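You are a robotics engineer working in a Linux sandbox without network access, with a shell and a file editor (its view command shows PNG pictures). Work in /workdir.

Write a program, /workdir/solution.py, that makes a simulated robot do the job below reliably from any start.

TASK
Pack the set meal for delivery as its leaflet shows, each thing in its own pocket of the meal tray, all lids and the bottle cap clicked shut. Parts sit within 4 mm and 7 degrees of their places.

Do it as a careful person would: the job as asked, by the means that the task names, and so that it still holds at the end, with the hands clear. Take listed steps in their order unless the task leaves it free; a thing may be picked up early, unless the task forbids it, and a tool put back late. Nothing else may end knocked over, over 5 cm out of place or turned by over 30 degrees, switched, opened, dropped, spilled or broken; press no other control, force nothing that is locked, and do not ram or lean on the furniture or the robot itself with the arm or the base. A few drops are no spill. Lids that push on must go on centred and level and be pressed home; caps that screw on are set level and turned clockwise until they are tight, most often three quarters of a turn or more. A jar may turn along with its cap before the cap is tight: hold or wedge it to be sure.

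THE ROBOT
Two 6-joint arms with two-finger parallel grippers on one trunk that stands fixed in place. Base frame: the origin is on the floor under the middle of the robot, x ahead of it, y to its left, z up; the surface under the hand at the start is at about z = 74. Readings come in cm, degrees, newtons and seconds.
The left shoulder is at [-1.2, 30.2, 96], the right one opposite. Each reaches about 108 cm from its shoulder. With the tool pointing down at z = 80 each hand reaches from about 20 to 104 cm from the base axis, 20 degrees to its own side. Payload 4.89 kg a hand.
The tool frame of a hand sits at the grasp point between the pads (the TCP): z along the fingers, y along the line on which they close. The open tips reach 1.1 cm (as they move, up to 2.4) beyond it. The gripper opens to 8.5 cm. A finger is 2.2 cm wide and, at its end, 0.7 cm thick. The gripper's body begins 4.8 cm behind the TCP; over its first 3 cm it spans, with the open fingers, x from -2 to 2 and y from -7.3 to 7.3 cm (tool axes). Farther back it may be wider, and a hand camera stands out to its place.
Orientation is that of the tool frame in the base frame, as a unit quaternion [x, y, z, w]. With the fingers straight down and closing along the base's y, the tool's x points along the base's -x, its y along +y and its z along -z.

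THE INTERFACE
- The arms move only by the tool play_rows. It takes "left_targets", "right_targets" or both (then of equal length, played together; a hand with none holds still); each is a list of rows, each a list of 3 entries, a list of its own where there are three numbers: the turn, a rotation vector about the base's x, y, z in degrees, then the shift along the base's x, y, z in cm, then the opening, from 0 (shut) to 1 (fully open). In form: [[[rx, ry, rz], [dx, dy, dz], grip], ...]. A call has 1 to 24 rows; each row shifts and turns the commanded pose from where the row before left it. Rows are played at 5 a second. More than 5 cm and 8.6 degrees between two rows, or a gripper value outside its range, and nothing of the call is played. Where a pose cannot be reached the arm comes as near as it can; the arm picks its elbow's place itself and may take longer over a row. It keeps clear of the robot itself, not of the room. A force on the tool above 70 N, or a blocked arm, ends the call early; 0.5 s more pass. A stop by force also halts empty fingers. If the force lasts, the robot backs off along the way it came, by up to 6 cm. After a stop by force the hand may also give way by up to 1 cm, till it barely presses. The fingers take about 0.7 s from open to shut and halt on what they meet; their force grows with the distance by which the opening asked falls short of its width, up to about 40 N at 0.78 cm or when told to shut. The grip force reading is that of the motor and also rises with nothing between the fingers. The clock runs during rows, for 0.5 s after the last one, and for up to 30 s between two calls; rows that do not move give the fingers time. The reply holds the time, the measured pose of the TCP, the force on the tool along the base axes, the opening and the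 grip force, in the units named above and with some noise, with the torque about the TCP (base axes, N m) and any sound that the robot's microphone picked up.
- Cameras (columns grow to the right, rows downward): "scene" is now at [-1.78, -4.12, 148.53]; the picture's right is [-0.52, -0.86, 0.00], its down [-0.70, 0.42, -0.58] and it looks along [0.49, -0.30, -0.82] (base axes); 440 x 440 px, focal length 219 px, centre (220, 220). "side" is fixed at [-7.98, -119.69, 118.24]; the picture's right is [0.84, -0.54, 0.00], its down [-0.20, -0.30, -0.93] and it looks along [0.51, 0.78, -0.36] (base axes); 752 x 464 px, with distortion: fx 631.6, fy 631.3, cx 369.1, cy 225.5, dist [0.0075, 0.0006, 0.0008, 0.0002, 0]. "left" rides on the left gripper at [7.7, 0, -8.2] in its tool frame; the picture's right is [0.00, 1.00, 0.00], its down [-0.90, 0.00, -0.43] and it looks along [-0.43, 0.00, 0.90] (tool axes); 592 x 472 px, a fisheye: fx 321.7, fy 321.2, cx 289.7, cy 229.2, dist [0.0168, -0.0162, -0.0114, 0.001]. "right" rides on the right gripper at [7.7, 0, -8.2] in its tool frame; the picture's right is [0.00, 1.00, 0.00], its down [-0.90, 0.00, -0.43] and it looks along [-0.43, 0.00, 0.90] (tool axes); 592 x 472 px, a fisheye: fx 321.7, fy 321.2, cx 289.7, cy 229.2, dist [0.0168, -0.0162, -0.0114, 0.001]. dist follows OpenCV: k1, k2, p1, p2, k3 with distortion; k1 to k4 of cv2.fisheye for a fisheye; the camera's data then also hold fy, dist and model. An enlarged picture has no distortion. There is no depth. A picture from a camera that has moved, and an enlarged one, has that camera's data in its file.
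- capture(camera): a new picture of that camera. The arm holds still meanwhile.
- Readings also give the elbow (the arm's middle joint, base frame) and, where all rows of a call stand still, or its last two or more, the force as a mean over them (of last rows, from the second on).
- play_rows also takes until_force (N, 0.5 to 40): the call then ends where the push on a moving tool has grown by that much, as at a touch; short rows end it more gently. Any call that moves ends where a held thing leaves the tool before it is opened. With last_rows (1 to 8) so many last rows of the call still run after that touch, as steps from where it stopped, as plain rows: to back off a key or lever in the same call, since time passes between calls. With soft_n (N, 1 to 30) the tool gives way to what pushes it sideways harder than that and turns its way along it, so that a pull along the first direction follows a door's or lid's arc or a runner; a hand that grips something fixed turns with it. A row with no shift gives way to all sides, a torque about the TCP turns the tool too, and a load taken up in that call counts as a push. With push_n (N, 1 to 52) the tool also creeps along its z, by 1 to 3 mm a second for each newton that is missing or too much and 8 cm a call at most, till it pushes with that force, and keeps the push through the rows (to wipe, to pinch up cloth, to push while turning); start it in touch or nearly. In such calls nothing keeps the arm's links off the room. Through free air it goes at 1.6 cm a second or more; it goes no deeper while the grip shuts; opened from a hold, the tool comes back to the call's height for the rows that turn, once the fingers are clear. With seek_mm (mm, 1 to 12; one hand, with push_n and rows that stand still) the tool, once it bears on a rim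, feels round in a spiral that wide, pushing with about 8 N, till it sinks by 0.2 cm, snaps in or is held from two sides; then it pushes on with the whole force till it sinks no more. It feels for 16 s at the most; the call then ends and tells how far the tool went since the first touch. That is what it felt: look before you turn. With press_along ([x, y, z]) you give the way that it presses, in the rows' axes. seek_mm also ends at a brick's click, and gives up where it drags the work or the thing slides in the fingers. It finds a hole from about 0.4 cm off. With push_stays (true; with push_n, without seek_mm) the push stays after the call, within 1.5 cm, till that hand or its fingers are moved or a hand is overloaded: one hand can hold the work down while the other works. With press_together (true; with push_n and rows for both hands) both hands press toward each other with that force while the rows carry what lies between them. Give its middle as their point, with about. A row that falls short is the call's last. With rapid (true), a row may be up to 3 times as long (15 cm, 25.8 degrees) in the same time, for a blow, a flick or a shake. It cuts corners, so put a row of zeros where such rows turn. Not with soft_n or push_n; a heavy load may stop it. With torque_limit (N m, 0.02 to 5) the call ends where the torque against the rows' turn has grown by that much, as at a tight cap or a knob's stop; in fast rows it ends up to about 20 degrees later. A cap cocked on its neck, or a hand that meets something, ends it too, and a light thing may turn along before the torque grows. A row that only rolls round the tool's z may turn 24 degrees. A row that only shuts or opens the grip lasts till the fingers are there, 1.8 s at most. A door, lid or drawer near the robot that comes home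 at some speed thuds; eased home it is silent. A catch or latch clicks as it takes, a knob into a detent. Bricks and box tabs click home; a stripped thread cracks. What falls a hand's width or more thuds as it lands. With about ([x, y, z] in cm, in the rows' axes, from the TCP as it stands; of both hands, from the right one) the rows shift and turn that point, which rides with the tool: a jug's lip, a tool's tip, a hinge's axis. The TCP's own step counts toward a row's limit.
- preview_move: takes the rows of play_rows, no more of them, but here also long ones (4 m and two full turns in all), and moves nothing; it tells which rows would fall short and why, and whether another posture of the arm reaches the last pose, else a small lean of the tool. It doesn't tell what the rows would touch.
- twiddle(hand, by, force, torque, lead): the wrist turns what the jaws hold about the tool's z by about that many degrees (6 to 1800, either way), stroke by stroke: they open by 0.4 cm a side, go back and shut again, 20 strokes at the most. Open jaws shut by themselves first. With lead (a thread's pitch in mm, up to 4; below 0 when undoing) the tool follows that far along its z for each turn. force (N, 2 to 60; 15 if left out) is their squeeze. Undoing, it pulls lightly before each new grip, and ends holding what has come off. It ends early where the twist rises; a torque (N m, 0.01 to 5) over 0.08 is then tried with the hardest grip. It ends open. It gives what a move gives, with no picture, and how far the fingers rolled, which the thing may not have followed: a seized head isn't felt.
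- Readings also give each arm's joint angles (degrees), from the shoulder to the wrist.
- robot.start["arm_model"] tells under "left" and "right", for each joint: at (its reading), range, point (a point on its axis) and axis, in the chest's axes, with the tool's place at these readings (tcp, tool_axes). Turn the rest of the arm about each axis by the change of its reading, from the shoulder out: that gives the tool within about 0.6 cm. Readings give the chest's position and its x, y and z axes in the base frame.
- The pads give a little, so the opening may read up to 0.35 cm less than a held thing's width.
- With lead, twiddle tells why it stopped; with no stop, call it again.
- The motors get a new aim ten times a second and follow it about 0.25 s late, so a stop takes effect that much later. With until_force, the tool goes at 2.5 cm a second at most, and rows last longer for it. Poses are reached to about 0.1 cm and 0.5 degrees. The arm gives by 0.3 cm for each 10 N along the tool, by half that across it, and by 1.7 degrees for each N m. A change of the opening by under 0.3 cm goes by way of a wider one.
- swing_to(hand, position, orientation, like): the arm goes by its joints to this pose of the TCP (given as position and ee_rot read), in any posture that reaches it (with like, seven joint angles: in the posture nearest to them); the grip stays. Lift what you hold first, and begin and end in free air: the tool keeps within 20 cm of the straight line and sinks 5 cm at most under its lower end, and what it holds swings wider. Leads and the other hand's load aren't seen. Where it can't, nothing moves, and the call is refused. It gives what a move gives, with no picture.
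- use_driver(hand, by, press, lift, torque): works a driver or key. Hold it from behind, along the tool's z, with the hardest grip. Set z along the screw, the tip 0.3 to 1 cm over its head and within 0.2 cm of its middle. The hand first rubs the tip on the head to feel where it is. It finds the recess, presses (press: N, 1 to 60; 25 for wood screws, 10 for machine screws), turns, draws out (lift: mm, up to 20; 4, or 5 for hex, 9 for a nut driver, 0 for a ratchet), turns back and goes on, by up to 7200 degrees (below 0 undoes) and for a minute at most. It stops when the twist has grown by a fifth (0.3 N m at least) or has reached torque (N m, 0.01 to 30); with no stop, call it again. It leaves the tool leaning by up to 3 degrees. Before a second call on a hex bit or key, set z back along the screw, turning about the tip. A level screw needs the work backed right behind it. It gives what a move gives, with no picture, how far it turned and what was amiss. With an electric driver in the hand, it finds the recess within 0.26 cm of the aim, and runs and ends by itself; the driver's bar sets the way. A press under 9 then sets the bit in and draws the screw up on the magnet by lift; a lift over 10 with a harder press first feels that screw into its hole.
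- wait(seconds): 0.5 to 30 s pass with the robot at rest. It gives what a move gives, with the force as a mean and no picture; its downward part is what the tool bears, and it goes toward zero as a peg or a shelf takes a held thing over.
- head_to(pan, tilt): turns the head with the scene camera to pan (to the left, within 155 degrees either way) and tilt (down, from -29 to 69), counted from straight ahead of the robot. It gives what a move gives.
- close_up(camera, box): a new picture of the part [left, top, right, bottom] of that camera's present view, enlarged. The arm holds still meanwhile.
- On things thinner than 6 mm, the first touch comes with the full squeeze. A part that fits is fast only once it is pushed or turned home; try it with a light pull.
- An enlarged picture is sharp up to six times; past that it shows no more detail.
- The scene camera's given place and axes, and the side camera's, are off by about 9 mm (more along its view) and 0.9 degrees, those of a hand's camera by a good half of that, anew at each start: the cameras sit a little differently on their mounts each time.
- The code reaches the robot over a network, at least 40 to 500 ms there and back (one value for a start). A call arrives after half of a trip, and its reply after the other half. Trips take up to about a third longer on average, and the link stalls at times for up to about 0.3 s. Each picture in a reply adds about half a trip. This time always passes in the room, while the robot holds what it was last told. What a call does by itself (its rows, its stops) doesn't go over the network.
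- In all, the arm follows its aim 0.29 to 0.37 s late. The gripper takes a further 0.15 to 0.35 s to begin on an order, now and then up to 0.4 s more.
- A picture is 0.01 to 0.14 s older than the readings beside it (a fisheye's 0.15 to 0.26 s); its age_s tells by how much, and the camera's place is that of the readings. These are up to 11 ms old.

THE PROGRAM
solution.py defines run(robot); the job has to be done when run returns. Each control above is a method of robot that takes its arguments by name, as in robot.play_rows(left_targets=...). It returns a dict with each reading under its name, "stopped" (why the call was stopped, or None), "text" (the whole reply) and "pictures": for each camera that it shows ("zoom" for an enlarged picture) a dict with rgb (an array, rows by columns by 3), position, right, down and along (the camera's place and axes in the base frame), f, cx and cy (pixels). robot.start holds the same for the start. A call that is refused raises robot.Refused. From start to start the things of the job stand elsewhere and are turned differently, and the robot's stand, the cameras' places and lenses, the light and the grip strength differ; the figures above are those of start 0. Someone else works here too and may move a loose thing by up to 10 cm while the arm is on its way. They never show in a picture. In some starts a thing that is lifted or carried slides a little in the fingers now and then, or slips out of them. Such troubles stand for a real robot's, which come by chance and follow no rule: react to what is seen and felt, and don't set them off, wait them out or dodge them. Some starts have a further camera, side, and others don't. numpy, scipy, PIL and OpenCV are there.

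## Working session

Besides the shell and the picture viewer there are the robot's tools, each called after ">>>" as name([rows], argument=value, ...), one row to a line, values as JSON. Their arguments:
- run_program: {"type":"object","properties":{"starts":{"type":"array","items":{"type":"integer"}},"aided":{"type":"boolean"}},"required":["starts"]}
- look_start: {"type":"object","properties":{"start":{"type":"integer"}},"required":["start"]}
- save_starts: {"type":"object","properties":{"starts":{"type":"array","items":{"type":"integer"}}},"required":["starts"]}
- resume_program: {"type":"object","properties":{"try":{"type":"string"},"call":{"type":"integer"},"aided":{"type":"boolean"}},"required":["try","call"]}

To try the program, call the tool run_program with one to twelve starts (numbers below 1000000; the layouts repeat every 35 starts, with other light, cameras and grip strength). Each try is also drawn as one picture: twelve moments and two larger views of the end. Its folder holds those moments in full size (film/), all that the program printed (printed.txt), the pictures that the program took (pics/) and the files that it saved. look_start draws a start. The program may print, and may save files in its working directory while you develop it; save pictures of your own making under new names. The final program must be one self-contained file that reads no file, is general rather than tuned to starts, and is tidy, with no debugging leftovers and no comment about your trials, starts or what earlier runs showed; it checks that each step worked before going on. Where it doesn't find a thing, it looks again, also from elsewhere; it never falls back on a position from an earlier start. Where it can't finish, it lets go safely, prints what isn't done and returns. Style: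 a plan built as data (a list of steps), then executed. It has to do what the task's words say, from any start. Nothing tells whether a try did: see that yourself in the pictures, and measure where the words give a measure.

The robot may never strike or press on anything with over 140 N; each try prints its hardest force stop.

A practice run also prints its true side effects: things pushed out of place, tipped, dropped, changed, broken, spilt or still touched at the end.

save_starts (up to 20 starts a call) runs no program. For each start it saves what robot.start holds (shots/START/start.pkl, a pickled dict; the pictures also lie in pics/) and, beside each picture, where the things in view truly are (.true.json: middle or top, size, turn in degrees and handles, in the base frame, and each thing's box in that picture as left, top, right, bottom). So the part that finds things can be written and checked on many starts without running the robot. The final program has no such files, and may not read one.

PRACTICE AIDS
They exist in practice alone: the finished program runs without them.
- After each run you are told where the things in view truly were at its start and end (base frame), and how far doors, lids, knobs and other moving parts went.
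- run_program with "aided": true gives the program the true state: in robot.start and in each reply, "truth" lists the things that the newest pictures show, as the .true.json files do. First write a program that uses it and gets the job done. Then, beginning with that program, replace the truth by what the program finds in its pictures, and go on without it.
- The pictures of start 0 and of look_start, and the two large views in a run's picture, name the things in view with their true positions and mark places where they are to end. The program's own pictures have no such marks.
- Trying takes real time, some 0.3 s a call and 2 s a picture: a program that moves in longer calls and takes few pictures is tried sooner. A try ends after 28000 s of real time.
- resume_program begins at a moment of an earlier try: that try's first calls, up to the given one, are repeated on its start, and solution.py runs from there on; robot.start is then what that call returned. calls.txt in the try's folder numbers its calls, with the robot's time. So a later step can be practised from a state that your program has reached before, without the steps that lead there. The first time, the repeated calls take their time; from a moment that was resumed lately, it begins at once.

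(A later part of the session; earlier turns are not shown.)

```bash
cd /workdir; cat src/h_work.py src/z_dbg.py; cat lg.sh build.sh
```

```text
# ---------------------------------------------------------------- the job

LEAST_FIT = 0.22
# Offsets along and across a seat, for one try after another.
NUDGES = ((0, 0), (0, 0), (0, 0.07), (0, -0.07), (0.1, 0), (-0.1, 0), (0, 0))


class Missing(Trouble):
    """A thing is not where it was."""

    def __init__(self, thing):
        super().__init__(f"the {thing.kind.name} was not where it had been")
        self.thing = thing


def coverage(view, pose, points):
    """How well the camera that took this view would see the points with its hand in another pose."""
    move = view.tool @ pose.inverse()
    points = move.carry(points)
    way = view.place - points
    return view.sample(points[None])[1][0] * np.clip((way @ move.axes[:, 2] / length(way) - 0.6) / 0.25, 0, 1)


def between_pads(tool, thing):
    """The thing's pose in the tool frame once the pads have centred and squared it."""
    across = tool.axes[:2, 1]
    squared = replace(thing, xy=thing.xy - across * ((thing.xy - tool.place[:2]) @ across),
                      yaw=thing.yaw + wrap(tool.yaw - thing.yaw, 90))
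    return tool.inverse() @ squared.pose


class Packer:
    def __init__(self, robot):
        self.link = Link(robot)
        self.arms = [Arm(self.link, hand) for hand in HANDS]
        self.room, self.out = None, list(self.arms)

    # ---- moving

    def park(self, arm):
        side = 20 if arm.hand == "left" else -20
        arm.opening = FULL_OPENING if arm.pose.place[2] > HIGH - 1 else arm.opening
        arm.follow(route(self.room, arm, Pose.of(lift3(arm.base[:2] + 34 * heading(side), HIGH), 0)))
        self.out.remove(arm)

    def travel(self, arm, goal):
        for other in [other for other in self.out if other is not arm]:
            self.park(other)
        self.out = [arm]
        arm.follow(route(self.room, arm, goal), rest=2)

    # ---- looking

    def find_tray(self):
        views = [arm.first_view for arm in self.arms] + [View(self.link.robot.start, "scene")]
        tray, score = max((spot_tray(view, np.array([60.0, 0.0]), 60, TABLE + TRAY_TOP) for view in views), key=lambda s: s[1])
        note('tray', tray.xy, tray.yaw, score)  #dbg
        self.room = Room(tray)

    def calibrate(self, arm):
        """Views of the tray from all round give its pose, and show how the camera really sits on the hand."""
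        room, views = self.room, []
        outward = bearing(room.tray.xy - arm.base[:2])
        for turn, rise, lean, back in ((0, 30, 0, 6), (-70, 14, 0, 2), (-120, 26, 0, 2), (120, 26, 12, 2), (70, 14, -10, 2)):
            place = lift3(room.tray.xy - back * heading(outward + turn), TABLE + rise)
            self.travel(arm, arm.within_reach(Pose.of(place, outward + turn, lean)))
            views.append(arm.look())
            if len(views) == 1:
                room.tray = spot_tray(views[0], room.tray.xy, 8, room.tray.top)[0]
        room.tray, arm.mount, share, _ = fit_tray(views, room.tray, mount=arm.mount, spans=(1.2, 0.8, 0.5, 0.25, 0.15, 0.15))
        note('calibrated', arm.hand, room.tray.xy, room.tray.yaw, arm.mount, share)  #dbg
        arm.calibrated = share > 0.5
        return views

    def look_over(self, cells, had, most):
        """Takes the views that add most to what has been seen of these points."""
        room, options, chosen = self.room, [], []
        arms = [arm for arm in self.arms if arm.calibrated]
        for xy in room.grid.xy[::8, ::8].reshape(-1, 2):
            for arm in arms:
                outward = bearing(xy - arm.base[:2])
                beyond = room.depth[room.grid.index(np.array([xy, xy + 12 * heading(outward)]))]
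                nearest = min(length(xy - other.base[:2]) for other in arms)
                if beyond[0] < -12 or beyond[1] < -4 or length(cells[:, :2] - xy).min() > 25 or length(xy - arm.base[:2]) > nearest + 15:
                    continue
                for turn, lean in ((0, 0), (80, 0), (-80, 0), (155, 25), (-155, 25)):
                    pose = Pose.of(lift3(xy, HIGH), outward + turn, lean)
                    if arm.reaches(pose):
                        options.append((arm, pose, coverage(arm.first_view, pose, cells)))
        while options and len(chosen) < most:
            arm, pose, cover = max(options, key=lambda option: option[2] @ 0.35 ** had)
            if cover @ 0.35 ** had < min(4.0, 0.05 * len(cells)):
                break
            had = had + cover
            chosen.append((arm, pose))
            options = [option for option in options if length(option[1].place - pose.place) > 10]
        views = []
        for arm in sorted(arms, key=lambda arm: arm not in self.out):
            poses = [pose for owner, pose in chosen if owner is arm]
            while poses:
                pose = poses.pop(int(np.argmin([len(arm.arc(arm.pose, pose)) for pose in poses])))
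                self.travel(arm, pose)
                if arm.opening < FULL_OPENING:
                    arm.set_opening(FULL_OPENING)
                views.append(arm.look())
        return views

    def lacking(self):
        """The kinds, each as often as it is lacking, that are neither packed nor known to stand somewhere."""
        kinds = [KINDS[step.kind] for step in PLAN if step not in self.room.done]
        for thing in self.room.loose:
            kinds.remove(thing.kind)
        return kinds

    def spot(self, views, centre, radius):
        room, grid = self.room, Grid(centre, radius + 10, 0.25)
        allowed = (room.tray.gap(grid.xy) > 0.5) & (length(grid.xy - centre) < radius) & (room.depth[room.grid.index(grid.xy)] > -8)
        candidates = spot_things(views, set(self.lacking()), grid, TABLE, allowed)
        room.loose += choose_apart(candidates, self.lacking(), room.loose)
        note('spotted', [(t.kind.name, t.xy.round(1).tolist(), round(t.score, 2)) for t in room.loose], 'lacking', [k.name for k in self.lacking()])  #dbg

    def cells(self, centre, radius):
        room = self.room
        wanted = (room.depth > -3) & (length(room.grid.xy - centre) < radius) & (room.tray.gap(room.grid.xy) > 0)
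        return lift3(room.grid.xy[::3, ::3][wanted[::3, ::3]], TABLE + 2)

    def survey(self):
        self.find_tray()
        room, views = self.room, []
        for arm in self.arms:
            self.park(arm)
        arms = sorted(self.arms, key=lambda arm: length(room.tray.xy - arm.base[:2]))
        for arm in arms:
            if arm is arms[0] or length(room.tray.xy - arm.base[:2]) < 88:
                views += self.calibrate(arm)
        room.trace_table(views)
        cells = self.cells(room.tray.xy, WORK_RADIUS - 6)
        views += self.look_over(cells, sum(coverage(view, view.tool, cells) for view in views), 18)
        for arm in arms:
            own = [view for view in views if view.camera == arm.hand]
            if own:
                arm.cast = colour_cast(own)
                for view in own:
                    view.rebalance(arm.cast)
        room.trace_table(views)
        self.spot(views, room.tray.xy, WORK_RADIUS)
        room.trace_table(views)
        room.carve(views, [arm.base for arm in arms])
        dump_room(self)  #dbg

    def search(self, centre, radius):
        cells = self.cells(centre, radius)
        self.spot(self.look_over(cells, np.zeros(len(cells)), 4 if radius < 20 else 18), centre, radius)

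    def track_tray(self, arm, view, focus):
        """Measures the tray anew; says whether it was about where it had been, and looks for it if not."""
        room = self.room
        for thing in room.packed + room.loose:
            view.hide(thing.kind, thing.pose, 0.05)
        tray, _, share, count = fit_tray([view], room.tray, focus)
        note('  tray', tray.xy - room.tray.xy, round(tray.yaw - room.tray.yaw, 2), round(share, 2), count)  #dbg
        if share > 0.4 and count > 25:
            room.tray = tray
            return True
        for turn in (0, 70, -70):
            yaw = bearing(room.tray.xy - arm.base[:2]) + turn
            self.travel(arm, arm.within_reach(Pose.of(lift3(room.tray.xy + 2 * heading(yaw), HIGH), yaw)))
            view = arm.look()
            rough, score = spot_tray(view, room.tray.xy, 14, room.tray.top)
            tray, _, share, count = fit_tray([view], rough, spans=(1.2, 0.8, 0.5, 0.25, 0.15))
            note('!! tray sought', tray.xy - room.tray.xy, round(tray.yaw - room.tray.yaw, 2), score, round(share, 2), count)  #dbg
            if share > 0.25 and count > 80:
                room.tray = tray
                return False
        raise Trouble("the tray was not found again")

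    # ---- handling

    def pick(self, grasp):
        """Measures the thing from close by, grips it and lifts it."""
        arm, thing = grasp.arm, grasp.thing
        arm.opening = grasp.opening
        self.travel(arm, (thing.pose @ grasp.pose).raised(grasp.rise))
        seen = fit_standing(arm.look(), thing, 1.0, 8.0)
        tag('pick', thing, seen)  #dbg
        if seen.score < LEAST_FIT:
            raise Missing(thing)
        thing.xy, thing.yaw = seen.xy, seen.yaw
        goal = thing.pose @ grasp.pose
        arm.settle(goal.at_height(arm.pose.place[2]), 0.15)
        if not arm.lower(goal.place[2] + 0.05, 6.0, 0.5):
            arm.settle(goal, 0.15)
            arm.set_opening(0.0)
            note('  gripped', arm.width, grasp.span, arm.force, (goal.inverse() @ arm.pose).place)  #dbg
            if abs(arm.width - grasp.span) < 0.45:
                arm.load = Load(thing.kind, between_pads(arm.pose, thing), arm.width)
                self.room.loose.remove(thing)
                arm.follow([arm.pose.raised(2.0)], 1.0, 0)
                return
            arm.set_opening(grasp.opening)
        arm.follow([goal.raised(grasp.rise)])
        raise Missing(thing)

    def lookout(self, arm, goal):
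        """A pose over the goal from which the camera sees the seat, past the load or through it."""
        kind = arm.load.kind
        wide = kind.width or kind.length
        for rise in np.arange(1.5 if kind.see_through else 3.0, 12, 1.5):
            if kind.see_through:
                shifts = [(0.0, 0.0)]
            elif kind.width:
                shifts = [(0.0, side * (1.3 * wide + 0.6)) for side in (1, -1)]
            else:
                shifts = [(max(wide + 0.3 - rise * np.tan(np.radians(36 - goal.lean)), 0.0), 0.0)]
            poses = [goal.shifted(lift3(turn2(goal.yaw) @ shift, kind.sink + rise)) for shift in shifts]
            for pose in sorted(poses, key=lambda pose: length(pose.place[:2] - self.room.tray.xy)):
                if arm.reaches(pose) and self.room.clearance(arm, Pose.stack([pose]), arm.width, arm.load)[0] > 0.8:
                    return pose
        return arm.within_reach(goal.raised(kind.sink + 5.0))

    def aim(self, arm, step, nudge):
        """Measures the load and its seat in one picture; returns the tool's pose that seats it, or None to look anew."""
        room, load = self.room, arm.load
        seat = room.seat(step)
        stand, cost = best_release(room, arm, load, seat)
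        if cost == np.inf:
            raise Trouble(f"the {step.kind} cannot be put in place as it is held")
        self.travel(arm, self.lookout(arm, stand @ load.pose.inverse()))
        view, expected = arm.look(), arm.pose @ load.pose
        pose, score = fit_held(view, load.kind, expected)
        if score < LEAST_FIT:
            raise Trouble(f"the {step.kind} does not sit properly in the fingers")
        load.pose = arm.pose.inverse() @ pose
        view.hide(load.kind, pose, 0.1)
        below = step.onto and fit_standing(view, room.seat(Step(step.onto)), 0.6, 3.0)
        if step.onto: tag('below', room.seat(Step(step.onto)), below)  #dbg
        slid = length(pose.carry(load.kind.corners()) - expected.carry(load.kind.corners())).max() > 0.8
        if not self.track_tray(arm, view, seat.xy) or slid:
            return None
        target = below if below and below.score > LEAST_FIT else room.seat(step)
        target = replace(seat, xy=target.xy + turn2(target.yaw) @ nudge,
                         yaw=target.yaw + bearing(stand.axes[:2, 0]) - seat.yaw)
        return target.pose @ load.pose.inverse()

    def insert(self, arm, step, goal):
        """Lowers the load into its seat and presses a lid till it clicks; says whether it went home, else backs off."""
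        kind, floor, clicks = arm.load.kind, goal.place[2], self.link.clicks

        def short():
            return arm.pose.place[2] - floor

        def home():
            return self.link.clicks > clicks if step.onto else short() < 0.25

        hover = goal.raised(kind.sink + 0.3)
        arm.follow([goal.at_height(arm.pose.place[2]), hover], 2.0, 0)
        arm.settle(hover, 0.05)
        felt('hover', arm, goal)  #dbg
        arm.lower(floor - 0.5, min(12.0, 65 / kind.length), 0.25)
        felt('lowered', arm, goal)  #dbg
        if short() > kind.sink - 0.3 and kind.length < 7:
            arm.play([STILL] * 2, push_n=15.0, seek_mm=3.0, press_along=[0, 0, -1])
            felt('sought', arm, goal)  #dbg
        if short() < kind.sink - 0.3:
            for force in (20.0, 32.0) if step.onto else (10.0,):
                if not home():
                    arm.lower(floor - 0.3 - 0.03 * force, force, 0.2)
                    felt('pressed', arm, goal)  #dbg
            if home() or abs(short()) < 0.2:
                return True
        arm.follow([arm.pose.at_height(floor + kind.sink + 1.0)], 1.0, 0)
        return False

    def release(self, arm, opening):
        rise, arm.load = look_rise(arm.load.kind), None
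        arm.set_opening(opening)
        arm.follow([arm.within_reach(arm.pose.raised(rise))], 1.5, 2)

    def place(self, arm, step):
        for nudge in NUDGES:
            goal = self.aim(arm, step, nudge)
            if goal and self.insert(arm, step, goal):
                break
        else:
            raise Trouble(f"the {step.kind} would not go home")
        self.release(arm, arm.load.span + 2 * RELEASE_GAP)
        seat = self.room.seat(step)
        seen = fit_standing(arm.look(), seat, 0.8, 6.0)
        tag('placed', seat, seen)  #dbg
        if seen.score < LEAST_FIT:
            raise Missing(seat)
        self.room.done.append(step)

    def set_down(self, arm, stops):
        """Leaves the load on the table, at the first of these places."""
        load, stop = arm.load, next(stops, None)
        if not stop:
            raise Trouble(f"there is no free place for the {load.kind.name}")
        goal = best_release(self.room, arm, load, stop)[0] @ load.pose.inverse()
        note('  set down at', stop.xy, stop.yaw)  #dbg
        self.travel(arm, goal.raised(2.5))
        arm.lower(goal.place[2] - 1.0, 4.0, 0.25)
        self.room.loose.append(stop)
        self.release(arm, min(load.span + 1.4, FULL_OPENING))

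    def attempt(self, step):
        """Packs the step's thing or, if no single grasp will do for that, moves it to a better place."""
        room, seat = self.room, self.room.seat(step)
        things = [thing for thing in room.loose if thing.kind is seat.kind]
        direct = [grasp for grasp in (best_grasp(room, self.arms, thing, seat) for thing in things) if grasp]
        grasps = direct or [grasp for grasp in (best_grasp(room, self.arms, thing) for thing in things) if grasp]
        if not grasps:
            raise Trouble(f"the {step.kind} is out of reach" if things else f"the {step.kind} is not in sight")
        grasp = min(grasps, key=lambda grasp: grasp.cost + 0.3 * (grasp.arm not in self.out))
        arm = grasp.arm
        note('==', step, 'RELAY' * (not direct), arm.hand, 'lean %.0f' % grasp.pose.lean, 'turn %.0f' % grasp.pose.yaw, grasp.pose.place, 'cost %.2f' % grasp.cost, 't', self.link.reading['time_s'])  #dbg
        self.pick(grasp)
        stops = stopovers(room, arm, arm.load, grasp.thing.xy, seat)
        try:
            if direct:
                self.place(arm, step)
            else:
                self.set_down(arm, (stop for stop in stops if best_grasp(room, self.arms, stop, seat)))
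        finally:
            if arm.load:
                self.set_down(arm, stopovers(room, arm, arm.load, grasp.thing.xy, seat))

    def carry_out(self, step):
        room = self.room
        for _ in range(6):
            try:
                if all(thing.kind.name != step.kind for thing in room.loose):
                    self.search(room.tray.xy, WORK_RADIUS)
                self.attempt(step)
            except Missing as trouble:
                note('!!', trouble)  #dbg
                room.loose = [thing for thing in room.loose if thing is not trouble.thing]
                self.search(trouble.thing.xy, 14.0)
            except Slipped as trouble:
                note('!!', trouble, self.out[0].pose.place)  #dbg
                self.search(self.out[0].pose.place[:2], 14.0)
            except Trouble as trouble:
                note('!!', trouble)  #dbg
            if step in room.done:
                return
        raise Trouble(f"{step} failed")


def run(robot):
    packer = Packer(robot)
    packer.survey()
    for step in PLAN:
        packer.carry_out(step)
    for arm in list(packer.out):
        packer.park(arm)


import pickle, time
np.set_printoptions(precision=2, suppress=True, linewidth=200)
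LOG, SHOTS, STATE = [], [], {}
NM = {'kimchi cup':'kimchi','pickled radish cup':'radish','spinach cup':'spinach','braised bean cup':'beans','carrot salad cup':'carrot','rice tub':'rice','rolled omelette tub':'omelette','foil rice roll':'roll','yoghurt drink':'yoghurt','soy sauce bottle':'soy','seaweed packet':'seaweed','cutlery box':'cutlery','round lid':'cup lid'}
def note(*a):
    LOG.append(' '.join(str(round(x, 2)) if isinstance(x, float) else str(x) for x in a))
def odd(r, arguments):
    STATE['calls'] = STATE.get('calls', 0) + 1
    extra = [l[:260] for l in r['text'].split('\n') if l.strip() and not l.startswith(('left_', 'right_', 'chest', 'head', 'time_s', 'truth')) and 'joints allow a turn' not in l]
    extra = [l for l in extra if not l.startswith('stopped in')]
    if extra or (r['stopped'] and 'as much as was asked' not in r['stopped']): note('     >', r['time_s'], (r['stopped'] or '').replace('the force on the tool changed by as much as was asked', 'touch').split('; the commanded')[0], extra)
def keep(arm, reply):
    picture = reply['pictures'][arm.hand]
    SHOTS.append(dict(hand=arm.hand, pic={k: v for k, v in picture.items() if k != 'rgb'}, jpg=cv2.imencode('.jpg', picture['rgb'], [cv2.IMWRITE_JPEG_QUALITY, 97, cv2.IMWRITE_JPEG_SAMPLING_FACTOR, cv2.IMWRITE_JPEG_SAMPLING_FACTOR_444])[1],
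                      place=arm.pose.place, axes=arm.pose.axes, width=arm.width, mount=arm.mount, cast=arm.cast, tags=[], truth=reply.get('truth'), t=arm.link.reading['time_s']))
def plain(t): return dict(kind=t.kind.name, xy=t.xy.copy(), yaw=t.yaw, foot=t.foot, score=t.score)
def tag_held(view, kind, pose, firm, score, slid, better):
    T = view.tool.inverse()
    d = lambda p, q: np.r_[(T @ q).place - (T @ p).place, Rotation.from_matrix((T @ q).axes @ (T @ p).axes.T).as_rotvec(degrees=True)]
    note('  held #%d' % (len(SHOTS) - 1), d(pose, firm), round(score, 2), 'slid', d(pose, slid), round(better, 2), 'w', view.opening, 'SLID' * (better > 1.2 * score + 0.02))
    if not SHOTS: return
    SHOTS[-1]['tags'].append(('held', kind.name, (pose.place, pose.axes), (firm.place, firm.axes), (slid.place, slid.axes)))
    for t in SHOTS[-1]['truth'] or []:
        if NM.get(t['name']) == kind.name and length(np.array(t['centre']) - pose.place) < 6:
            note('      truth held', (np.array(t['centre']) - pose.carry(np.array([0, 0, kind.height / 2]))) @ view.tool.axes, 'tilt', t['tilt'])
def tag(what, *a):
    n = len(SHOTS) - 1
    SHOTS[-1]['tags'].append((what, plain(a[0]), plain(a[1])))
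    more = ''
    for t in SHOTS[-1]['truth'] or []:
        if length(np.array(t['centre'][:2]) - a[1].xy) < 1.5 and NM.get(t['name']) == a[1].kind.name:
            more = '| truth %s %s tilt %s z %s' % (np.array(t['centre'][:2]) - a[1].xy, round(wrap(t['yaw'] - a[1].yaw, 90), 1) if a[1].kind.width else '', t['tilt'], t['foot_top_z'][0])
    note(' ', what, '#%d' % n, a[1].xy, a[1].xy - a[0].xy, round(a[1].yaw - a[0].yaw, 2), 'fit', round(a[1].score, 2), more)
def felt(what, arm, goal):
    r = arm.link.reading
    note('  ' + what, (arm.pose.place - goal.place), 'yaw %.2f' % wrap(arm.pose.yaw - goal.yaw), 'F', arm.force, 'T', r[arm.hand + '_wrist_torque'], 'clicks', arm.link.clicks)
def dump_room(packer):
    r = packer.room
    STATE['room'] = dict(tray=(r.tray.xy, r.tray.yaw), centre=r.grid.centre, heights=r.heights, depth=r.depth, loose=[plain(t) for t in r.loose], n=len(SHOTS),
                         mounts={a.hand: a.mount for a in packer.arms}, casts={a.hand: a.cast for a in packer.arms}, cal={a.hand: a.calibrated for a in packer.arms})
_run = run
def run(robot):
    t0 = time.time(); c0 = time.process_time()
    try:
        _run(robot)
    except Exception:
        import traceback; note(traceback.format_exc()); print(traceback.format_exc()[-600:])
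    finally:
        note('real %.0f s cpu %.0f s, %d pictures, %d calls' % (time.time() - t0, time.process_time() - c0, len(SHOTS), STATE.get('calls', 0)))
        open('log.txt', 'w').write('\n'.join(LOG) + '\n')
        pickle.dump(dict(shots=SHOTS, **STATE), open('shots.pkl', 'wb'))
        print(LOG[-1], 'troubles', sum(l.startswith('!!') for l in LOG))
# usage: lg.sh run_folder  -> compact log
grep -v "stopped in row.*as much as was asked" runs/$1/log.txt | cut -c1-${2:-170}
cd /workdir; cat src/[a-h]_*.py src/z_dbg.py > core.py; cp core.py solution.py
```

>>> run_program(starts=[1,4,9,11,16,19], aided=true)

```text
start 1: the program ran to its end; ended at 468 s after 250 calls; force stops 0; side effects: none; picture: runs/014_start1/film.png
truly, at the start (base frame, cm): meal tray middle [62.9, 5.8, 74.8], turned -89.0 degrees; kimchi cup middle [55.7, 38.3, 75.9], turned -65.0 degrees; pickled radish cup middle [46.9, 28.6, 75.9], turned -57.0 degrees; spinach cup middle [65.2, 37.8, 75.9], turned -94.0 degrees; braised bean cup middle [44.6, 9.4, 75.9], turned 39.0 degrees; carrot salad cup middle [47.2, 38.7, 75.9], turned -94.0 degrees; rice tub middle [67.7, -17.7, 75.9], turned 66.0 degrees; rolled omelette tub middle [45.4, -22.1, 75.9], turned -102.0 degrees; foil rice roll middle [45.2, -8.0, 75.9], turned -92.0 degrees; yoghurt drink middle [88.0, 45.1, 77.7], turned -88.0 degrees; soy sauce bottle middle [43.2, 46.1, 76.5], turned 162.0 degrees; seaweed packet middle [50.8, -36.5, 76.2], turned -31.0 degrees; cutlery box middle [76.5, -25.8, 75.1], turned 90.0 degrees; round lid middle [69.7, 29.2, 74.5], turned -118.0 degrees; round lid middle [79.9, 32.6, 74.5], turned -27.0 degrees; round lid middle [76.0, 45.4, 74.5], turned 118.0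 degrees
truly, at the end (base frame, cm): meal tray middle [62.9, 5.8, 74.8], turned -89.0 degrees; kimchi cup middle [71.7, 16.7, 76.3], turned -92.0 degrees; pickled radish cup middle [71.9, 9.7, 76.3], turned -76.0 degrees; spinach cup middle [72.0, 2.4, 76.3], turned -121.0 degrees; braised bean cup middle [72.2, -4.9, 76.3], turned 30.0 degrees; carrot salad cup middle [64.6, -5.8, 76.3], turned -132.0 degrees; rice tub middle [64.1, 14.8, 76.3], turned 91.0 degrees; rolled omelette tub middle [47.6, -22.6, 75.9], turned -103.0 degrees; foil rice roll middle [45.2, -8.0, 75.9], turned -92.0 degrees; yoghurt drink middle [88.0, 45.1, 77.7], turned -88.0 degrees; soy sauce bottle middle [43.2, 46.1, 76.5], turned 162.0 degrees; seaweed packet middle [50.8, -36.5, 76.2], turned -31.0 degrees; cutlery box middle [76.5, -25.8, 75.1], turned 90.0 degrees; round lid middle [72.0, 2.4, 77.9], turned -137.0 degrees; round lid middle [64.6, -5.8, 77.9], turned -68.0 degrees; round lid middle [72.2, -4.9, 77.9], turned 70.0 degrees
       ~~~~~~~~~~~~~~^^^^^^^^^^^^^^^^^^^^^^^^^^^^^^^^^^^^^^^^^^^^^^^^^^^^^^^
  File "solution.py", line 1351, in look_over
    self.travel(arm, pose)
    ~~~~~~~~~~~^^^^^^^^^^^
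  File "solution.py", line 1299, in travel
    arm.follow(route(self.room, arm, goal), rest=2)
    ~~~~~~~~~~^^^^^^^^^^^^^^^^^^^^^^^^^^^^^^^^^^^^^
  File "solution.py", line 986, in follow
    raise Trouble(f"the {self.hand} arm did not get through ({stopped})")
<run_path>.Trouble: the right arm did not get through (stopped in row 3 (right hand): the held thing left the tool; the commanded pose is now the measured one)

real 996 s cpu 28 s, 59 pictures, 191 calls troubles 2

start 4: the program ran to its end; ended at 772 s after 431 calls; force stops 0; side effects: none; picture: runs/014_start4/film.png
truly, at the start (base frame, cm): meal tray middle [73.9, -3.9, 74.8], turned -95.0 degrees; kimchi cup middle [65.7, 26.3, 75.9], turned -90.0 degrees; pickled radish cup middle [53.4, 7.9, 75.9], turned -88.0 degrees; spinach cup middle [55.6, 35.5, 75.9], turned 46.0 degrees; braised bean cup middle [64.8, 17.7, 75.9], turned -95.0 degrees; carrot salad cup middle [56.9, 21.6, 75.9], turned 120.0 degrees; rice tub middle [76.0, -29.4, 75.9], turned -88.0 degrees; rolled omelette tub middle [100.0, -33.5, 75.9], turned -147.0 degrees; foil rice roll middle [56.7, -32.7, 75.9], turned -105.0 degrees; yoghurt drink middle [91.2, 31.0, 77.7], turned -42.0 degrees; soy sauce bottle middle [57.4, 28.2, 76.5], turned -179.0 degrees; seaweed packet middle [65.3, -41.6, 76.2], turned -122.0 degrees; cutlery box middle [85.4, -33.1, 75.1], turned -100.0 degrees; round lid middle [74.5, 22.8, 74.5], turned 48.0 degrees; round lid middle [84.9, 16.7, 74.5], turned 89.0 degrees; round lid middle [83.4, 28.6, 74.5], turned -81.0 degrees
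truly, at the end (base frame, cm): meal tray middle [74.0, -4.1, 74.8], turned -95.0 degrees; kimchi cup middle [83.7, 5.8, 76.3], turned -105.0 degrees; pickled radish cup middle [83.3, -1.4, 76.3], turned -93.0 degrees; spinach cup middle [82.6, -8.5, 76.3], turned 131.0 degrees; braised bean cup middle [81.9, -15.7, 76.3], turned -130.0 degrees; carrot salad cup middle [74.4, -15.8, 76.3], turned 115.0 degrees; rice tub middle [76.3, 4.9, 76.3], turned 85.0 degrees; rolled omelette tub middle [75.3, -6.8, 76.3], turned 85.0 degrees; foil rice roll middle [69.2, 3.3, 76.3], turned -95.0 degrees; yoghurt drink middle [68.3, -7.0, 78.1], turned -66.0 degrees; soy sauce bottle middle [67.8, -11.7, 76.9], turned 116.0 degrees; seaweed packet middle [66.8, -15.9, 76.6], turned -96.0 degrees; cutlery box middle [63.8, -0.3, 75.5], turned -95.0 degrees; round lid middle [82.6, -8.5, 77.9], turned 143.0 degrees; round lid middle [74.4, -15.8, 77.9], turned 65.0 degrees; round lid middle [81.9, -15.7, 77.9], turned 14.0 degrees
real 1434 s cpu 35 s, 82 pictures, 349 calls troubles 0

start 9: the program ran to its end; ended at 981 s after 493 calls; force stops 0; side effects: none; picture: runs/014_start9/film.png
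truly, at the start (base frame, cm): meal tray middle [75.3, -5.3, 74.8], turned -2.0 degrees; kimchi cup middle [65.7, 26.3, 75.9], turned -90.0 degrees; pickled radish cup middle [62.1, 17.7, 75.9], turned -163.0 degrees; spinach cup middle [53.1, 7.1, 75.9], turned -84.0 degrees; braised bean cup middle [78.1, 30.1, 75.9], turned -98.0 degrees; carrot salad cup middle [55.6, 27.3, 75.9], turned -167.0 degrees; rice tub middle [66.8, -25.6, 75.9], turned -93.0 degrees; rolled omelette tub middle [66.4, -39.7, 75.9], turned -71.0 degrees; foil rice roll middle [53.8, -24.1, 75.9], turned 88.0 degrees; yoghurt drink middle [100.0, 24.5, 77.7], turned -21.0 degrees; soy sauce bottle middle [55.3, 38.1, 76.5], turned -139.0 degrees; seaweed packet middle [57.5, -44.5, 76.2], turned -51.0 degrees; cutlery box middle [89.3, -39.8, 75.1], turned 20.0 degrees; round lid middle [73.2, 17.1, 74.5], turned 148.0 degrees; round lid middle [84.5, 16.8, 74.5], turned 40.0 degrees; round lid middle [86.4, 30.9, 74.5], turned -107.0 degrees
truly, at the end (base frame, cm): meal tray middle [75.4, -5.3, 74.8], turned -2.0 degrees; kimchi cup middle [64.9, 4.0, 76.3], turned -112.0 degrees; pickled radish cup middle [72.1, 3.9, 76.3], turned -175.0 degrees; spinach cup middle [79.2, 3.6, 76.3], turned -86.0 degrees; braised bean cup middle [86.6, 3.3, 76.3], turned -120.0 degrees; carrot salad cup middle [87.1, -4.3, 76.3], turned 162.0 degrees; rice tub middle [66.4, -3.5, 76.3], turned 178.0 degrees; rolled omelette tub middle [78.1, -4.0, 76.3], turned -2.0 degrees; foil rice roll middle [67.7, -10.4, 76.3], turned -2.0 degrees; yoghurt drink middle [103.0, 19.6, 75.9], turned 34.0 degrees; soy sauce bottle middle [55.3, 38.1, 76.5], turned -139.0 degrees; seaweed packet middle [57.5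, -44.5, 76.2], turned -51.0 degrees; cutlery box middle [89.3, -39.8, 75.1], turned 20.0 degrees; round lid middle [79.2, 3.6, 77.9], turned 137.0 degrees; round lid middle [87.1, -4.3, 77.9], turned 28.0 degrees; round lid middle [86.6, 3.3, 77.9], turned -129.0 degrees
Traceback (most recent call last):
  File "solution.py", line 1651, in run
    _run(robot)
    ~~~~^^^^^^^
  File "solution.py", line 1602, in run
    packer.carry_out(step)
    ~~~~~~~~~~~~~~~~^^^^^^
  File "solution.py", line 1595, in carry_out
    raise Trouble(f"{step} failed")
<run_path>.Trouble: yoghurt into its pocket failed

real 1804 s cpu 43 s, 145 pictures, 348 calls troubles 6

start 11: the program ran to its end; ended at 766 s after 393 calls; force stops 0; side effects: none; picture: runs/014_start11/film.png
truly, at the start (base frame, cm): meal tray middle [69.3, 0.8, 74.8], turned -42.0 degrees; kimchi cup middle [43.3, 14.8, 75.9], turned -125.0 degrees; pickled radish cup middle [47.1, -6.4, 75.9], turned 116.0 degrees; spinach cup middle [50.2, 21.8, 75.9], turned 42.0 degrees; braised bean cup middle [48.5, 8.3, 75.9], turned -47.0 degrees; carrot salad cup middle [42.5, 0.4, 75.9], turned -127.0 degrees; rice tub middle [86.2, -15.5, 75.9], turned -45.0 degrees; rolled omelette tub middle [88.8, -34.9, 75.9], turned -42.0 degrees; foil rice roll middle [66.4, -22.2, 75.9], turned -34.0 degrees; yoghurt drink middle [46.7, 36.6, 77.7], turned -160.0 degrees; soy sauce bottle middle [38.1, 19.0, 76.5], turned -170.0 degrees; seaweed packet middle [78.1, -34.4, 76.2], turned -3.0 degrees; cutlery box middle [99.2, -7.1, 75.1], turned 33.0 degrees; round lid middle [54.2, 15.1, 74.5], turned -45.0 degrees; round lid middle [60.0, 23.5, 74.5], turned -44.0 degrees; round lid middle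 [56.8, 44.5, 74.5], turned -142.0 degrees
truly, at the end (base frame, cm): meal tray middle [69.4, 0.8, 74.8], turned -42.0 degrees; kimchi cup middle [67.3, 14.8, 76.3], turned -117.0 degrees; pickled radish cup middle [72.7, 9.9, 76.3], turned 115.0 degrees; spinach cup middle [78.2, 5.1, 76.3], turned 20.0 degrees; braised bean cup middle [83.4, 0.2, 76.3], turned -68.0 degrees; carrot salad cup middle [79.0, -6.0, 76.3], turned -119.0 degrees; rice tub middle [63.6, 7.9, 76.3], turned -42.0 degrees; rolled omelette tub middle [72.2, 0.1, 76.3], turned -42.0 degrees; foil rice roll middle [60.4, 1.6, 76.3], turned -42.0 degrees; yoghurt drink middle [68.3, -5.5, 78.1], turned 158.0 degrees; soy sauce bottle middle [71.8, -8.8, 76.9], turned -179.0 degrees; seaweed packet middle [74.5, -11.9, 76.6], turned -42.0 degrees; cutlery box middle [60.2, -4.9, 75.5], turned 138.0 degrees; round lid middle [72.7, 9.9, 77.9], turned -57.0 degrees; round lid middle [78.2, 5.1, 77.9], turned -54.0 degrees; round lid middle [79.0, -6.0, 77.9], turned 165.0 degrees
real 1544 s cpu 34 s, 84 pictures, 309 calls troubles 0

start 16: the program ran to its end; ended at 928 s after 500 calls; force stops 0; side effects: none; picture: runs/014_start16/film.png
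truly, at the start (base frame, cm): meal tray middle [68.7, -1.6, 74.8], turned -45.0 degrees; kimchi cup middle [38.7, 14.3, 75.9], turned -51.0 degrees; pickled radish cup middle [50.8, -11.1, 75.9], turned -127.0 degrees; spinach cup middle [45.8, 21.2, 75.9], turned -24.0 degrees; braised bean cup middle [27.8, 14.9, 75.9], turned -30.0 degrees; carrot salad cup middle [34.8, 7.3, 75.9], turned -47.0 degrees; rice tub middle [86.2, -15.9, 75.9], turned -55.0 degrees; rolled omelette tub middle [90.3, -31.0, 75.9], turned -44.0 degrees; foil rice roll middle [72.8, -31.0, 75.9], turned -50.0 degrees; yoghurt drink middle [61.8, 45.7, 77.7], turned 110.0 degrees; soy sauce bottle middle [57.1, 28.1, 76.5], turned -110.0 degrees; seaweed packet middle [87.2, -42.5, 76.2], turned -71.0 degrees; cutlery box middle [102.8, -11.0, 75.1], turned -86.0 degrees; round lid middle [49.4, 11.5, 74.5], turned -143.0 degrees; round lid middle [61.3, 23.5, 74.5], turned -43.0 degrees; round lid middle [43.5, 4.2, 74.5], turned 157.0 degrees
truly, at the end (base frame, cm): meal tray middle [68.8, -1.5, 74.8], turned -45.0 degrees; kimchi cup middle [67.6, 12.3, 76.3], turned -66.0 degrees; pickled radish cup middle [72.8, 7.3, 76.3], turned -121.0 degrees; spinach cup middle [77.8, 2.2, 76.3], turned -30.0 degrees; braised bean cup middle [82.8, -3.0, 76.3], turned -25.0 degrees; carrot salad cup middle [78.0, -8.8, 76.3], turned -42.0 degrees; rice tub middle [63.5, 5.9, 76.3], turned -45.0 degrees; rolled omelette tub middle [71.7, -2.3, 76.3], turned -45.0 degrees; foil rice roll middle [60.2, -0.3, 76.3], turned -45.0 degrees; yoghurt drink middle [67.5, -7.8, 78.1], turned 85.0 degrees; soy sauce bottle middle [70.7, -11.1, 76.9], turned -145.0 degrees; seaweed packet middle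 [73.2, -14.6, 76.6], turned -47.0 degrees; cutlery box middle [59.4, -6.7, 75.5], turned -45.0 degrees; round lid middle [77.8, 2.2, 77.9], turned -138.0 degrees; round lid middle [78.0, -8.8, 77.9], turned -58.0 degrees; round lid middle [82.8, -3.0, 77.9], turned 163.0 degrees
real 1747 s cpu 41 s, 104 pictures, 396 calls troubles 5

start 19: the program ran to its end; ended at 802 s after 376 calls; force stops 0; side effects: none; picture: runs/014_start19/film.png
truly, at the start (base frame, cm): meal tray middle [67.0, -8.5, 74.8], turned -45.0 degrees; kimchi cup middle [51.5, 9.7, 75.9], turned -11.0 degrees; pickled radish cup middle [37.8, -3.8, 75.9], turned -38.0 degrees; spinach cup middle [52.2, -19.1, 75.9], turned -98.0 degrees; braised bean cup middle [37.6, 10.7, 75.9], turned -134.0 degrees; carrot salad cup middle [30.2, -0.8, 75.9], turned -39.0 degrees; rice tub middle [85.4, -22.4, 75.9], turned -44.0 degrees; rolled omelette tub middle [90.0, -37.6, 75.9], turned -48.0 degrees; foil rice roll middle [78.3, -40.7, 75.9], turned 104.0 degrees; yoghurt drink middle [51.1, 34.0, 77.7], turned -129.0 degrees; soy sauce bottle middle [41.4, 2.2, 76.5], turned -26.0 degrees; seaweed packet middle [87.0, -46.9, 76.2], turned -38.0 degrees; cutlery box middle [105.3, -20.4, 75.1], turned -5.0 degrees; round lid middle [38.7, 21.7, 74.5], turned -37.0 degrees; round lid middle [62.1, 17.8, 74.5], turned 68.0 degrees; round lid middle [65.5, 31.2, 74.5], turned -167.0 degrees
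truly, at the end (base frame, cm): meal tray middle [66.7, -8.3, 74.8], turned -46.0 degrees; kimchi cup middle [65.8, 5.7, 76.3], turned -17.0 degrees; pickled radish cup middle [70.8, 0.5, 76.3], turned -54.0 degrees; spinach cup middle [75.7, -4.8, 76.3], turned -94.0 degrees; braised bean cup middle [80.7, -9.9, 76.3], turned -170.0 degrees; carrot salad cup middle [75.8, -15.8, 76.3], turned -65.0 degrees; rice tub middle [61.5, -0.7, 76.3], turned -46.0 degrees; rolled omelette tub middle [69.5, -9.1, 76.3], turned -46.0 degrees; foil rice roll middle [57.6, -6.6, 76.3], turned 134.0 degrees; yoghurt drink middle [65.2, -14.6, 78.1], turned -176.0 degrees; soy sauce bottle middle [68.3, -18.0, 76.9], turned -33.0 degrees; seaweed packet middle [70.9, -21.4, 76.6], turned -49.0 degrees; cutlery box middle [57.1, -13.3, 75.5], turned -46.0 degrees; round lid middle [65.8, 5.7, 77.9], turned -54.0 degrees; round lid middle [80.7, -9.9, 77.9], turned 42.0 degrees; round lid middle [75.8, -15.8, 77.9], turned 155.0 degrees
real 1574 s cpu 35 s, 84 pictures, 292 calls troubles 1
```

```bash
cd /workdir; for s in 1 4 9 11 16 19; do echo "=== $s"; grep -n '!!\|SLID\|RELAY\|tight\|set down\|^     >' runs/014_start$s/log.txt | grep -v "snap\|click" | cut -c1-220; done
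```

```text
=== 1
7:!! the kimchi was not where it had been
119:!! the omelette slipped out of the fingers [ 45.43 -21.92  80.17]
120:     > 468.1 stopped in row 3 (right hand): the held thing left the tool []
=== 4
26:  held #28 [0.02 0.01 0.   0.   0.   0.  ] 0.53 slid [-0.01  0.    0.07 -0.    0.22  0.  ] 0.69 w 5.08 SLID
124:  held #58 [ 0.02 -0.03  0.   -0.14  0.    0.95] 0.28 slid [ 0.16 -0.    0.09  0.05  3.62 -0.13] 0.5 w 5.87 SLID
134:  held #61 [ 0.07  0.04  0.01  0.1  -0.   -0.67] 0.41 slid [ 0.27  0.02  0.1   0.01  1.91 -0.19] 0.62 w 5.88 SLID
176:     > 693.9 stopped in row 2 (right hand): it sank and bears again, or is held from two sides ['the right tool went since the first touch: [-0.28, 0.02, -1.18]']
199:  held #80 [-0.06 -0.01 -0.   -0.    0.    0.2 ] 0.47 slid [ 0.   -0.04  0.24 -0.   -0.25  0.11] 0.69 w 2.41 SLID
=== 9
154:     > 599.6 stopped in row 7 (left hand): the held thing left the tool []
155:!! the yoghurt slipped out of the fingers [91.45 18.24 88.04]
158:!! the yoghurt is not in sight
160:!! the yoghurt is not in sight
162:!! the yoghurt is not in sight
164:!! the yoghurt is not in sight
166:!! the yoghurt is not in sight
=== 11
74:  held #42 [-0.    0.03 -0.    0.    0.    0.  ] 0.35 slid [ 0.02  0.03 -0.06  0.   -0.31 -0.  ] 0.47 w 5.69 SLID
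131:== tub lid onto omelette RELAY right lean 40 turn 0 [ 1.61 -0.    2.32] cost 4.87 t 512.0
134:  set down at [100.4 -23.3] 30.0
172:  held #71 [0.18 0.05 0.   0.   0.   0.  ] 0.16 slid [-0.83  0.01  0.33  0.   -9.52  0.  ] 0.41 w 2.35 SLID
175:  held #72 [-0.02 -0.01 -0.    0.    0.    0.  ] 0.34 slid [ 0.77 -0.01  0.02 -0.    9.59  0.  ] 0.51 w 2.35 SLID
187:  held #76 [-0.07  0.    0.   -0.    0.   -0.42] 0.3 slid [-0.18 -0.    0.2   0.   -1.08 -0.54] 0.72 w 5.2 SLID
192:     > 704.6 stopped in row 2 (right hand): it sank and bears again, or is held from two sides ['the right tool went since the first touch: [0.01, -0.07, -1.16]']
=== 16
106:     > 431.7 stopped in row 8 (right hand): the held thing left the tool []
107:!! the rice slipped out of the fingers [73.71 -6.56 86.09]
112:  held #55 [ 0.15  0.14 -0.    0.    0.    0.24] 0.42 slid [-0.71  0.13 -0.07 -0.    0.91 -0.18] 0.66 w 5.19 SLID
167:     > 616.9 stopped in row 14 (left hand): the held thing left the tool []
168:!! the yoghurt slipped out of the fingers [61.19 27.33 87.73]
191:  held #82 [ 0.19 -0.17  0.    0.    0.   -0.72] 0.35 slid [ 1.7  -0.2  -1.29  0.09 32.8  -1.7 ] 0.58 w 2.21 SLID
194:  set down at [ 83.1 -34.1] 0.0
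195:!! the seaweed cannot be put in place as it is held
199:  held #84 [-0.29 -0.   -0.    0.    0.   -1.55] 0.24 slid [-1.53 -0.01  0.21 -0.    1.94 -2.28] 0.45 w 2.21 SLID
202:  held #85 [ 0.33 -0.02 -0.01 -0.    0.   -0.02] 0.4 slid [-1.4  -0.01 -0.75 -0.02 -3.74 -0.32] 0.62 w 2.21 SLID
210:     > 748.3 stopped in row 2 (right hand): it sank and bears again, or is held from two sides ['the right tool went since the first touch: [-0.14, -0.33, -1.24]']
237:  set down at [ 77.1 -22.1] 0.0
238:!! the seaweed would not go home
258:== cutlery into its pocket RELAY right lean 48 turn -204 [-0.89  0.4   3.71] cost 8.38 t 836.4
261:  set down at [ 93.1 -10.1] 30.0
262:     > 852.2 stopped in row 8 (right hand): the held thing left the tool []
263:!! the cutlery slipped out of the fingers [ 95.34 -11.14  86.06]
=== 19
94:!! the cup lid was not where it had been
181:     > 745.6 stopped in row 2 (right hand): it sank and bears again, or is held from two sides ['the right tool went since the first touch: [-0.42, -0.02, -1.19]']
```

```bash
cd /workdir; sh lg.sh 014_start1 200 | sed -n '1,20p;100,125p'
```

```text
tray [63.5  5.6] -88.0 0.74
calibrated left [62.9   5.76] -88.72 [-0.2   0.26 -0.66 -0.14  0.19 -0.25] 0.9
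calibrated right [62.84  5.91] -89.04 [ 0.28 -0.21  0.51  0.29  0.13 -0.21] 0.93
spotted [('cutlery', [76.3, -25.8], 0.95), ('carrot', [47.3, 38.7], 0.94), ('radish', [46.8, 28.7], 0.91), ('cap', [51.3, -28.8], 0.89), ('spinach', [65.1, 37.9], 0.89), ('yoghurt', [88.1, 45.2], 0.88
== kimchi into its pocket  left lean 0 turn 10 [0.   0.   3.87] cost 0.50 t 126.7
  pick #21 [55.08 38.8 ] [-0.52  0.39] 0.0 fit 0.03 
!! the kimchi was not where it had been
spotted [('cutlery', [76.3, -25.8], 0.95), ('carrot', [47.3, 38.7], 0.94), ('radish', [46.8, 28.7], 0.91), ('cap', [51.3, -28.8], 0.89), ('spinach', [65.1, 37.9], 0.89), ('yoghurt', [88.1, 45.2], 0.88
== kimchi into its pocket  left lean 0 turn 20 [0.   0.   3.87] cost 0.49 t 171.8
  pick #25 [54.92 45.44] [ 0.08 -0.22] 0.0 fit 0.64 | truth [-0.02  0.06]  tilt 0 z 74.0
  gripped 5.09 5.1 [-0.18  0.07  0.28] [0.01 0.01 0.03]
  held #26 [-0.05 -0.07 -0.    0.    0.    0.  ] 0.48 slid [ 0.   -0.07 -0.09 -0.   -0.01 -0.  ] 0.53 w 5.09 
      truth held [-0.   -0.06 -0.04] tilt 0
  tray [ 0.1 -0.2] 0.34 0.89 257
  hover [ 0.02 -0.01  1.49] yaw -0.13 F [ 0.1  0.6 -1. ] T [0.02, 0.03, 0.02] clicks 0
  lowered [ 0.02 -0.11  0.  ] yaw -0.13 F [-1.   0.6  6.5] T [0.02, 0.03, 0.01] clicks 0
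  placed #27 [71.67 16.63] [ 0.03 -0.08] -0.0 fit 0.64 | truth [-0.07  0.07]  tilt 0 z 74.4
== radish into its pocket  left lean 0 turn 0 [0.   0.   3.87] cost 0.44 t 199.2
  pick #28 [46.91 28.54] [ 0.06 -0.11] 0.0 fit 0.58 | truth [-0.01  0.06]  tilt 0 z 74.0
  gripped 5.0 5.1 [-0.18 -0.2   0.27] [-0.03 -0.01  0.04]
      truth held [-0.   -0.01 -0.08] tilt 0
  below #53 [64.53 -5.83] [ 0.03 -0.  ] 0.0 fit 0.46 | truth [-0.03  0.03]  tilt 0 z 74.4
  tray [0.01 0.01] 0.02 0.84 187
  hover [ 0.03 -0.06  1.06] yaw -0.31 F [-0.2 -0.4  0. ] T [-0.04, -0.01, 0.0] clicks 4
     > 416.0  ['heard: snap']
  lowered [ 0.11 -0.01 -0.03] yaw -0.31 F [-2.3  1.2 10.3] T [0.01, 0.08, 0.0] clicks 5
  placed #54 [64.62 -5.85] [ 0.1  -0.05] 0.0 fit 0.46 | truth [-0.02  0.05]  tilt 0 z 77.4
== rice into its pocket  right lean 0 turn 0 [0.   0.   3.85] cost 0.89 t 419.4
  pick #55 [ 67.63 -17.54] [0.03 0.05] 0.07 fit 0.78 | truth [ 0.07 -0.16] -0.1 tilt 0 z 74.0
  gripped 5.2 5.2 [-0.05 -0.05  0.24] [0.07 0.02 0.06]
  held #56 [-0.04  0.   -0.   -0.    0.    0.23] 0.53 slid [-0.04  0.01 -0.04 -0.   -0.16  0.15] 0.64 w 5.2 
      truth held [ 0.08 -0.01 -0.01] tilt 0
  tray [-0.04  0.11] -0.29 0.99 207
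  hover [ 0.03 -0.    1.55] yaw 0.25 F [ 0.  -0.5 -1.1] T [-0.02, 0.03, -0.01] clicks 5
  lowered [ 0.06 -0.01 -0.02] yaw 0.25 F [ 0.6 -0.1  0.4] T [0.0, 0.01, 0.02] clicks 5
  placed #57 [64.1 14.9] [0.03 0.01] 0.24 fit 0.77 | truth [-0.  -0.1] -0.2 tilt 0 z 74.4
== omelette into its pocket  right lean 0 turn 0 [0.   0.   3.85] cost 0.71 t 453.7
  pick #58 [ 45.41 -21.99] [0.06 0.1 ] -0.46 fit 0.72 | truth [-0.01 -0.11] 0.5 tilt 0 z 74.0
  gripped 5.22 5.2 [-0.39 -0.19  1.4 ] [-0.05  0.05 -0.04]
!! the omelette slipped out of the fingers [ 45.43 -21.92  80.17]
     > 468.1 stopped in row 3 (right hand): the held thing left the tool []
Traceback (most recent call last):
  File "solution.py", line 1583, in carry_out
    self.attempt(step)
    ~~~~~~~~~~~~^^^^^^
  File "solution.py", line 1566, in attempt
```

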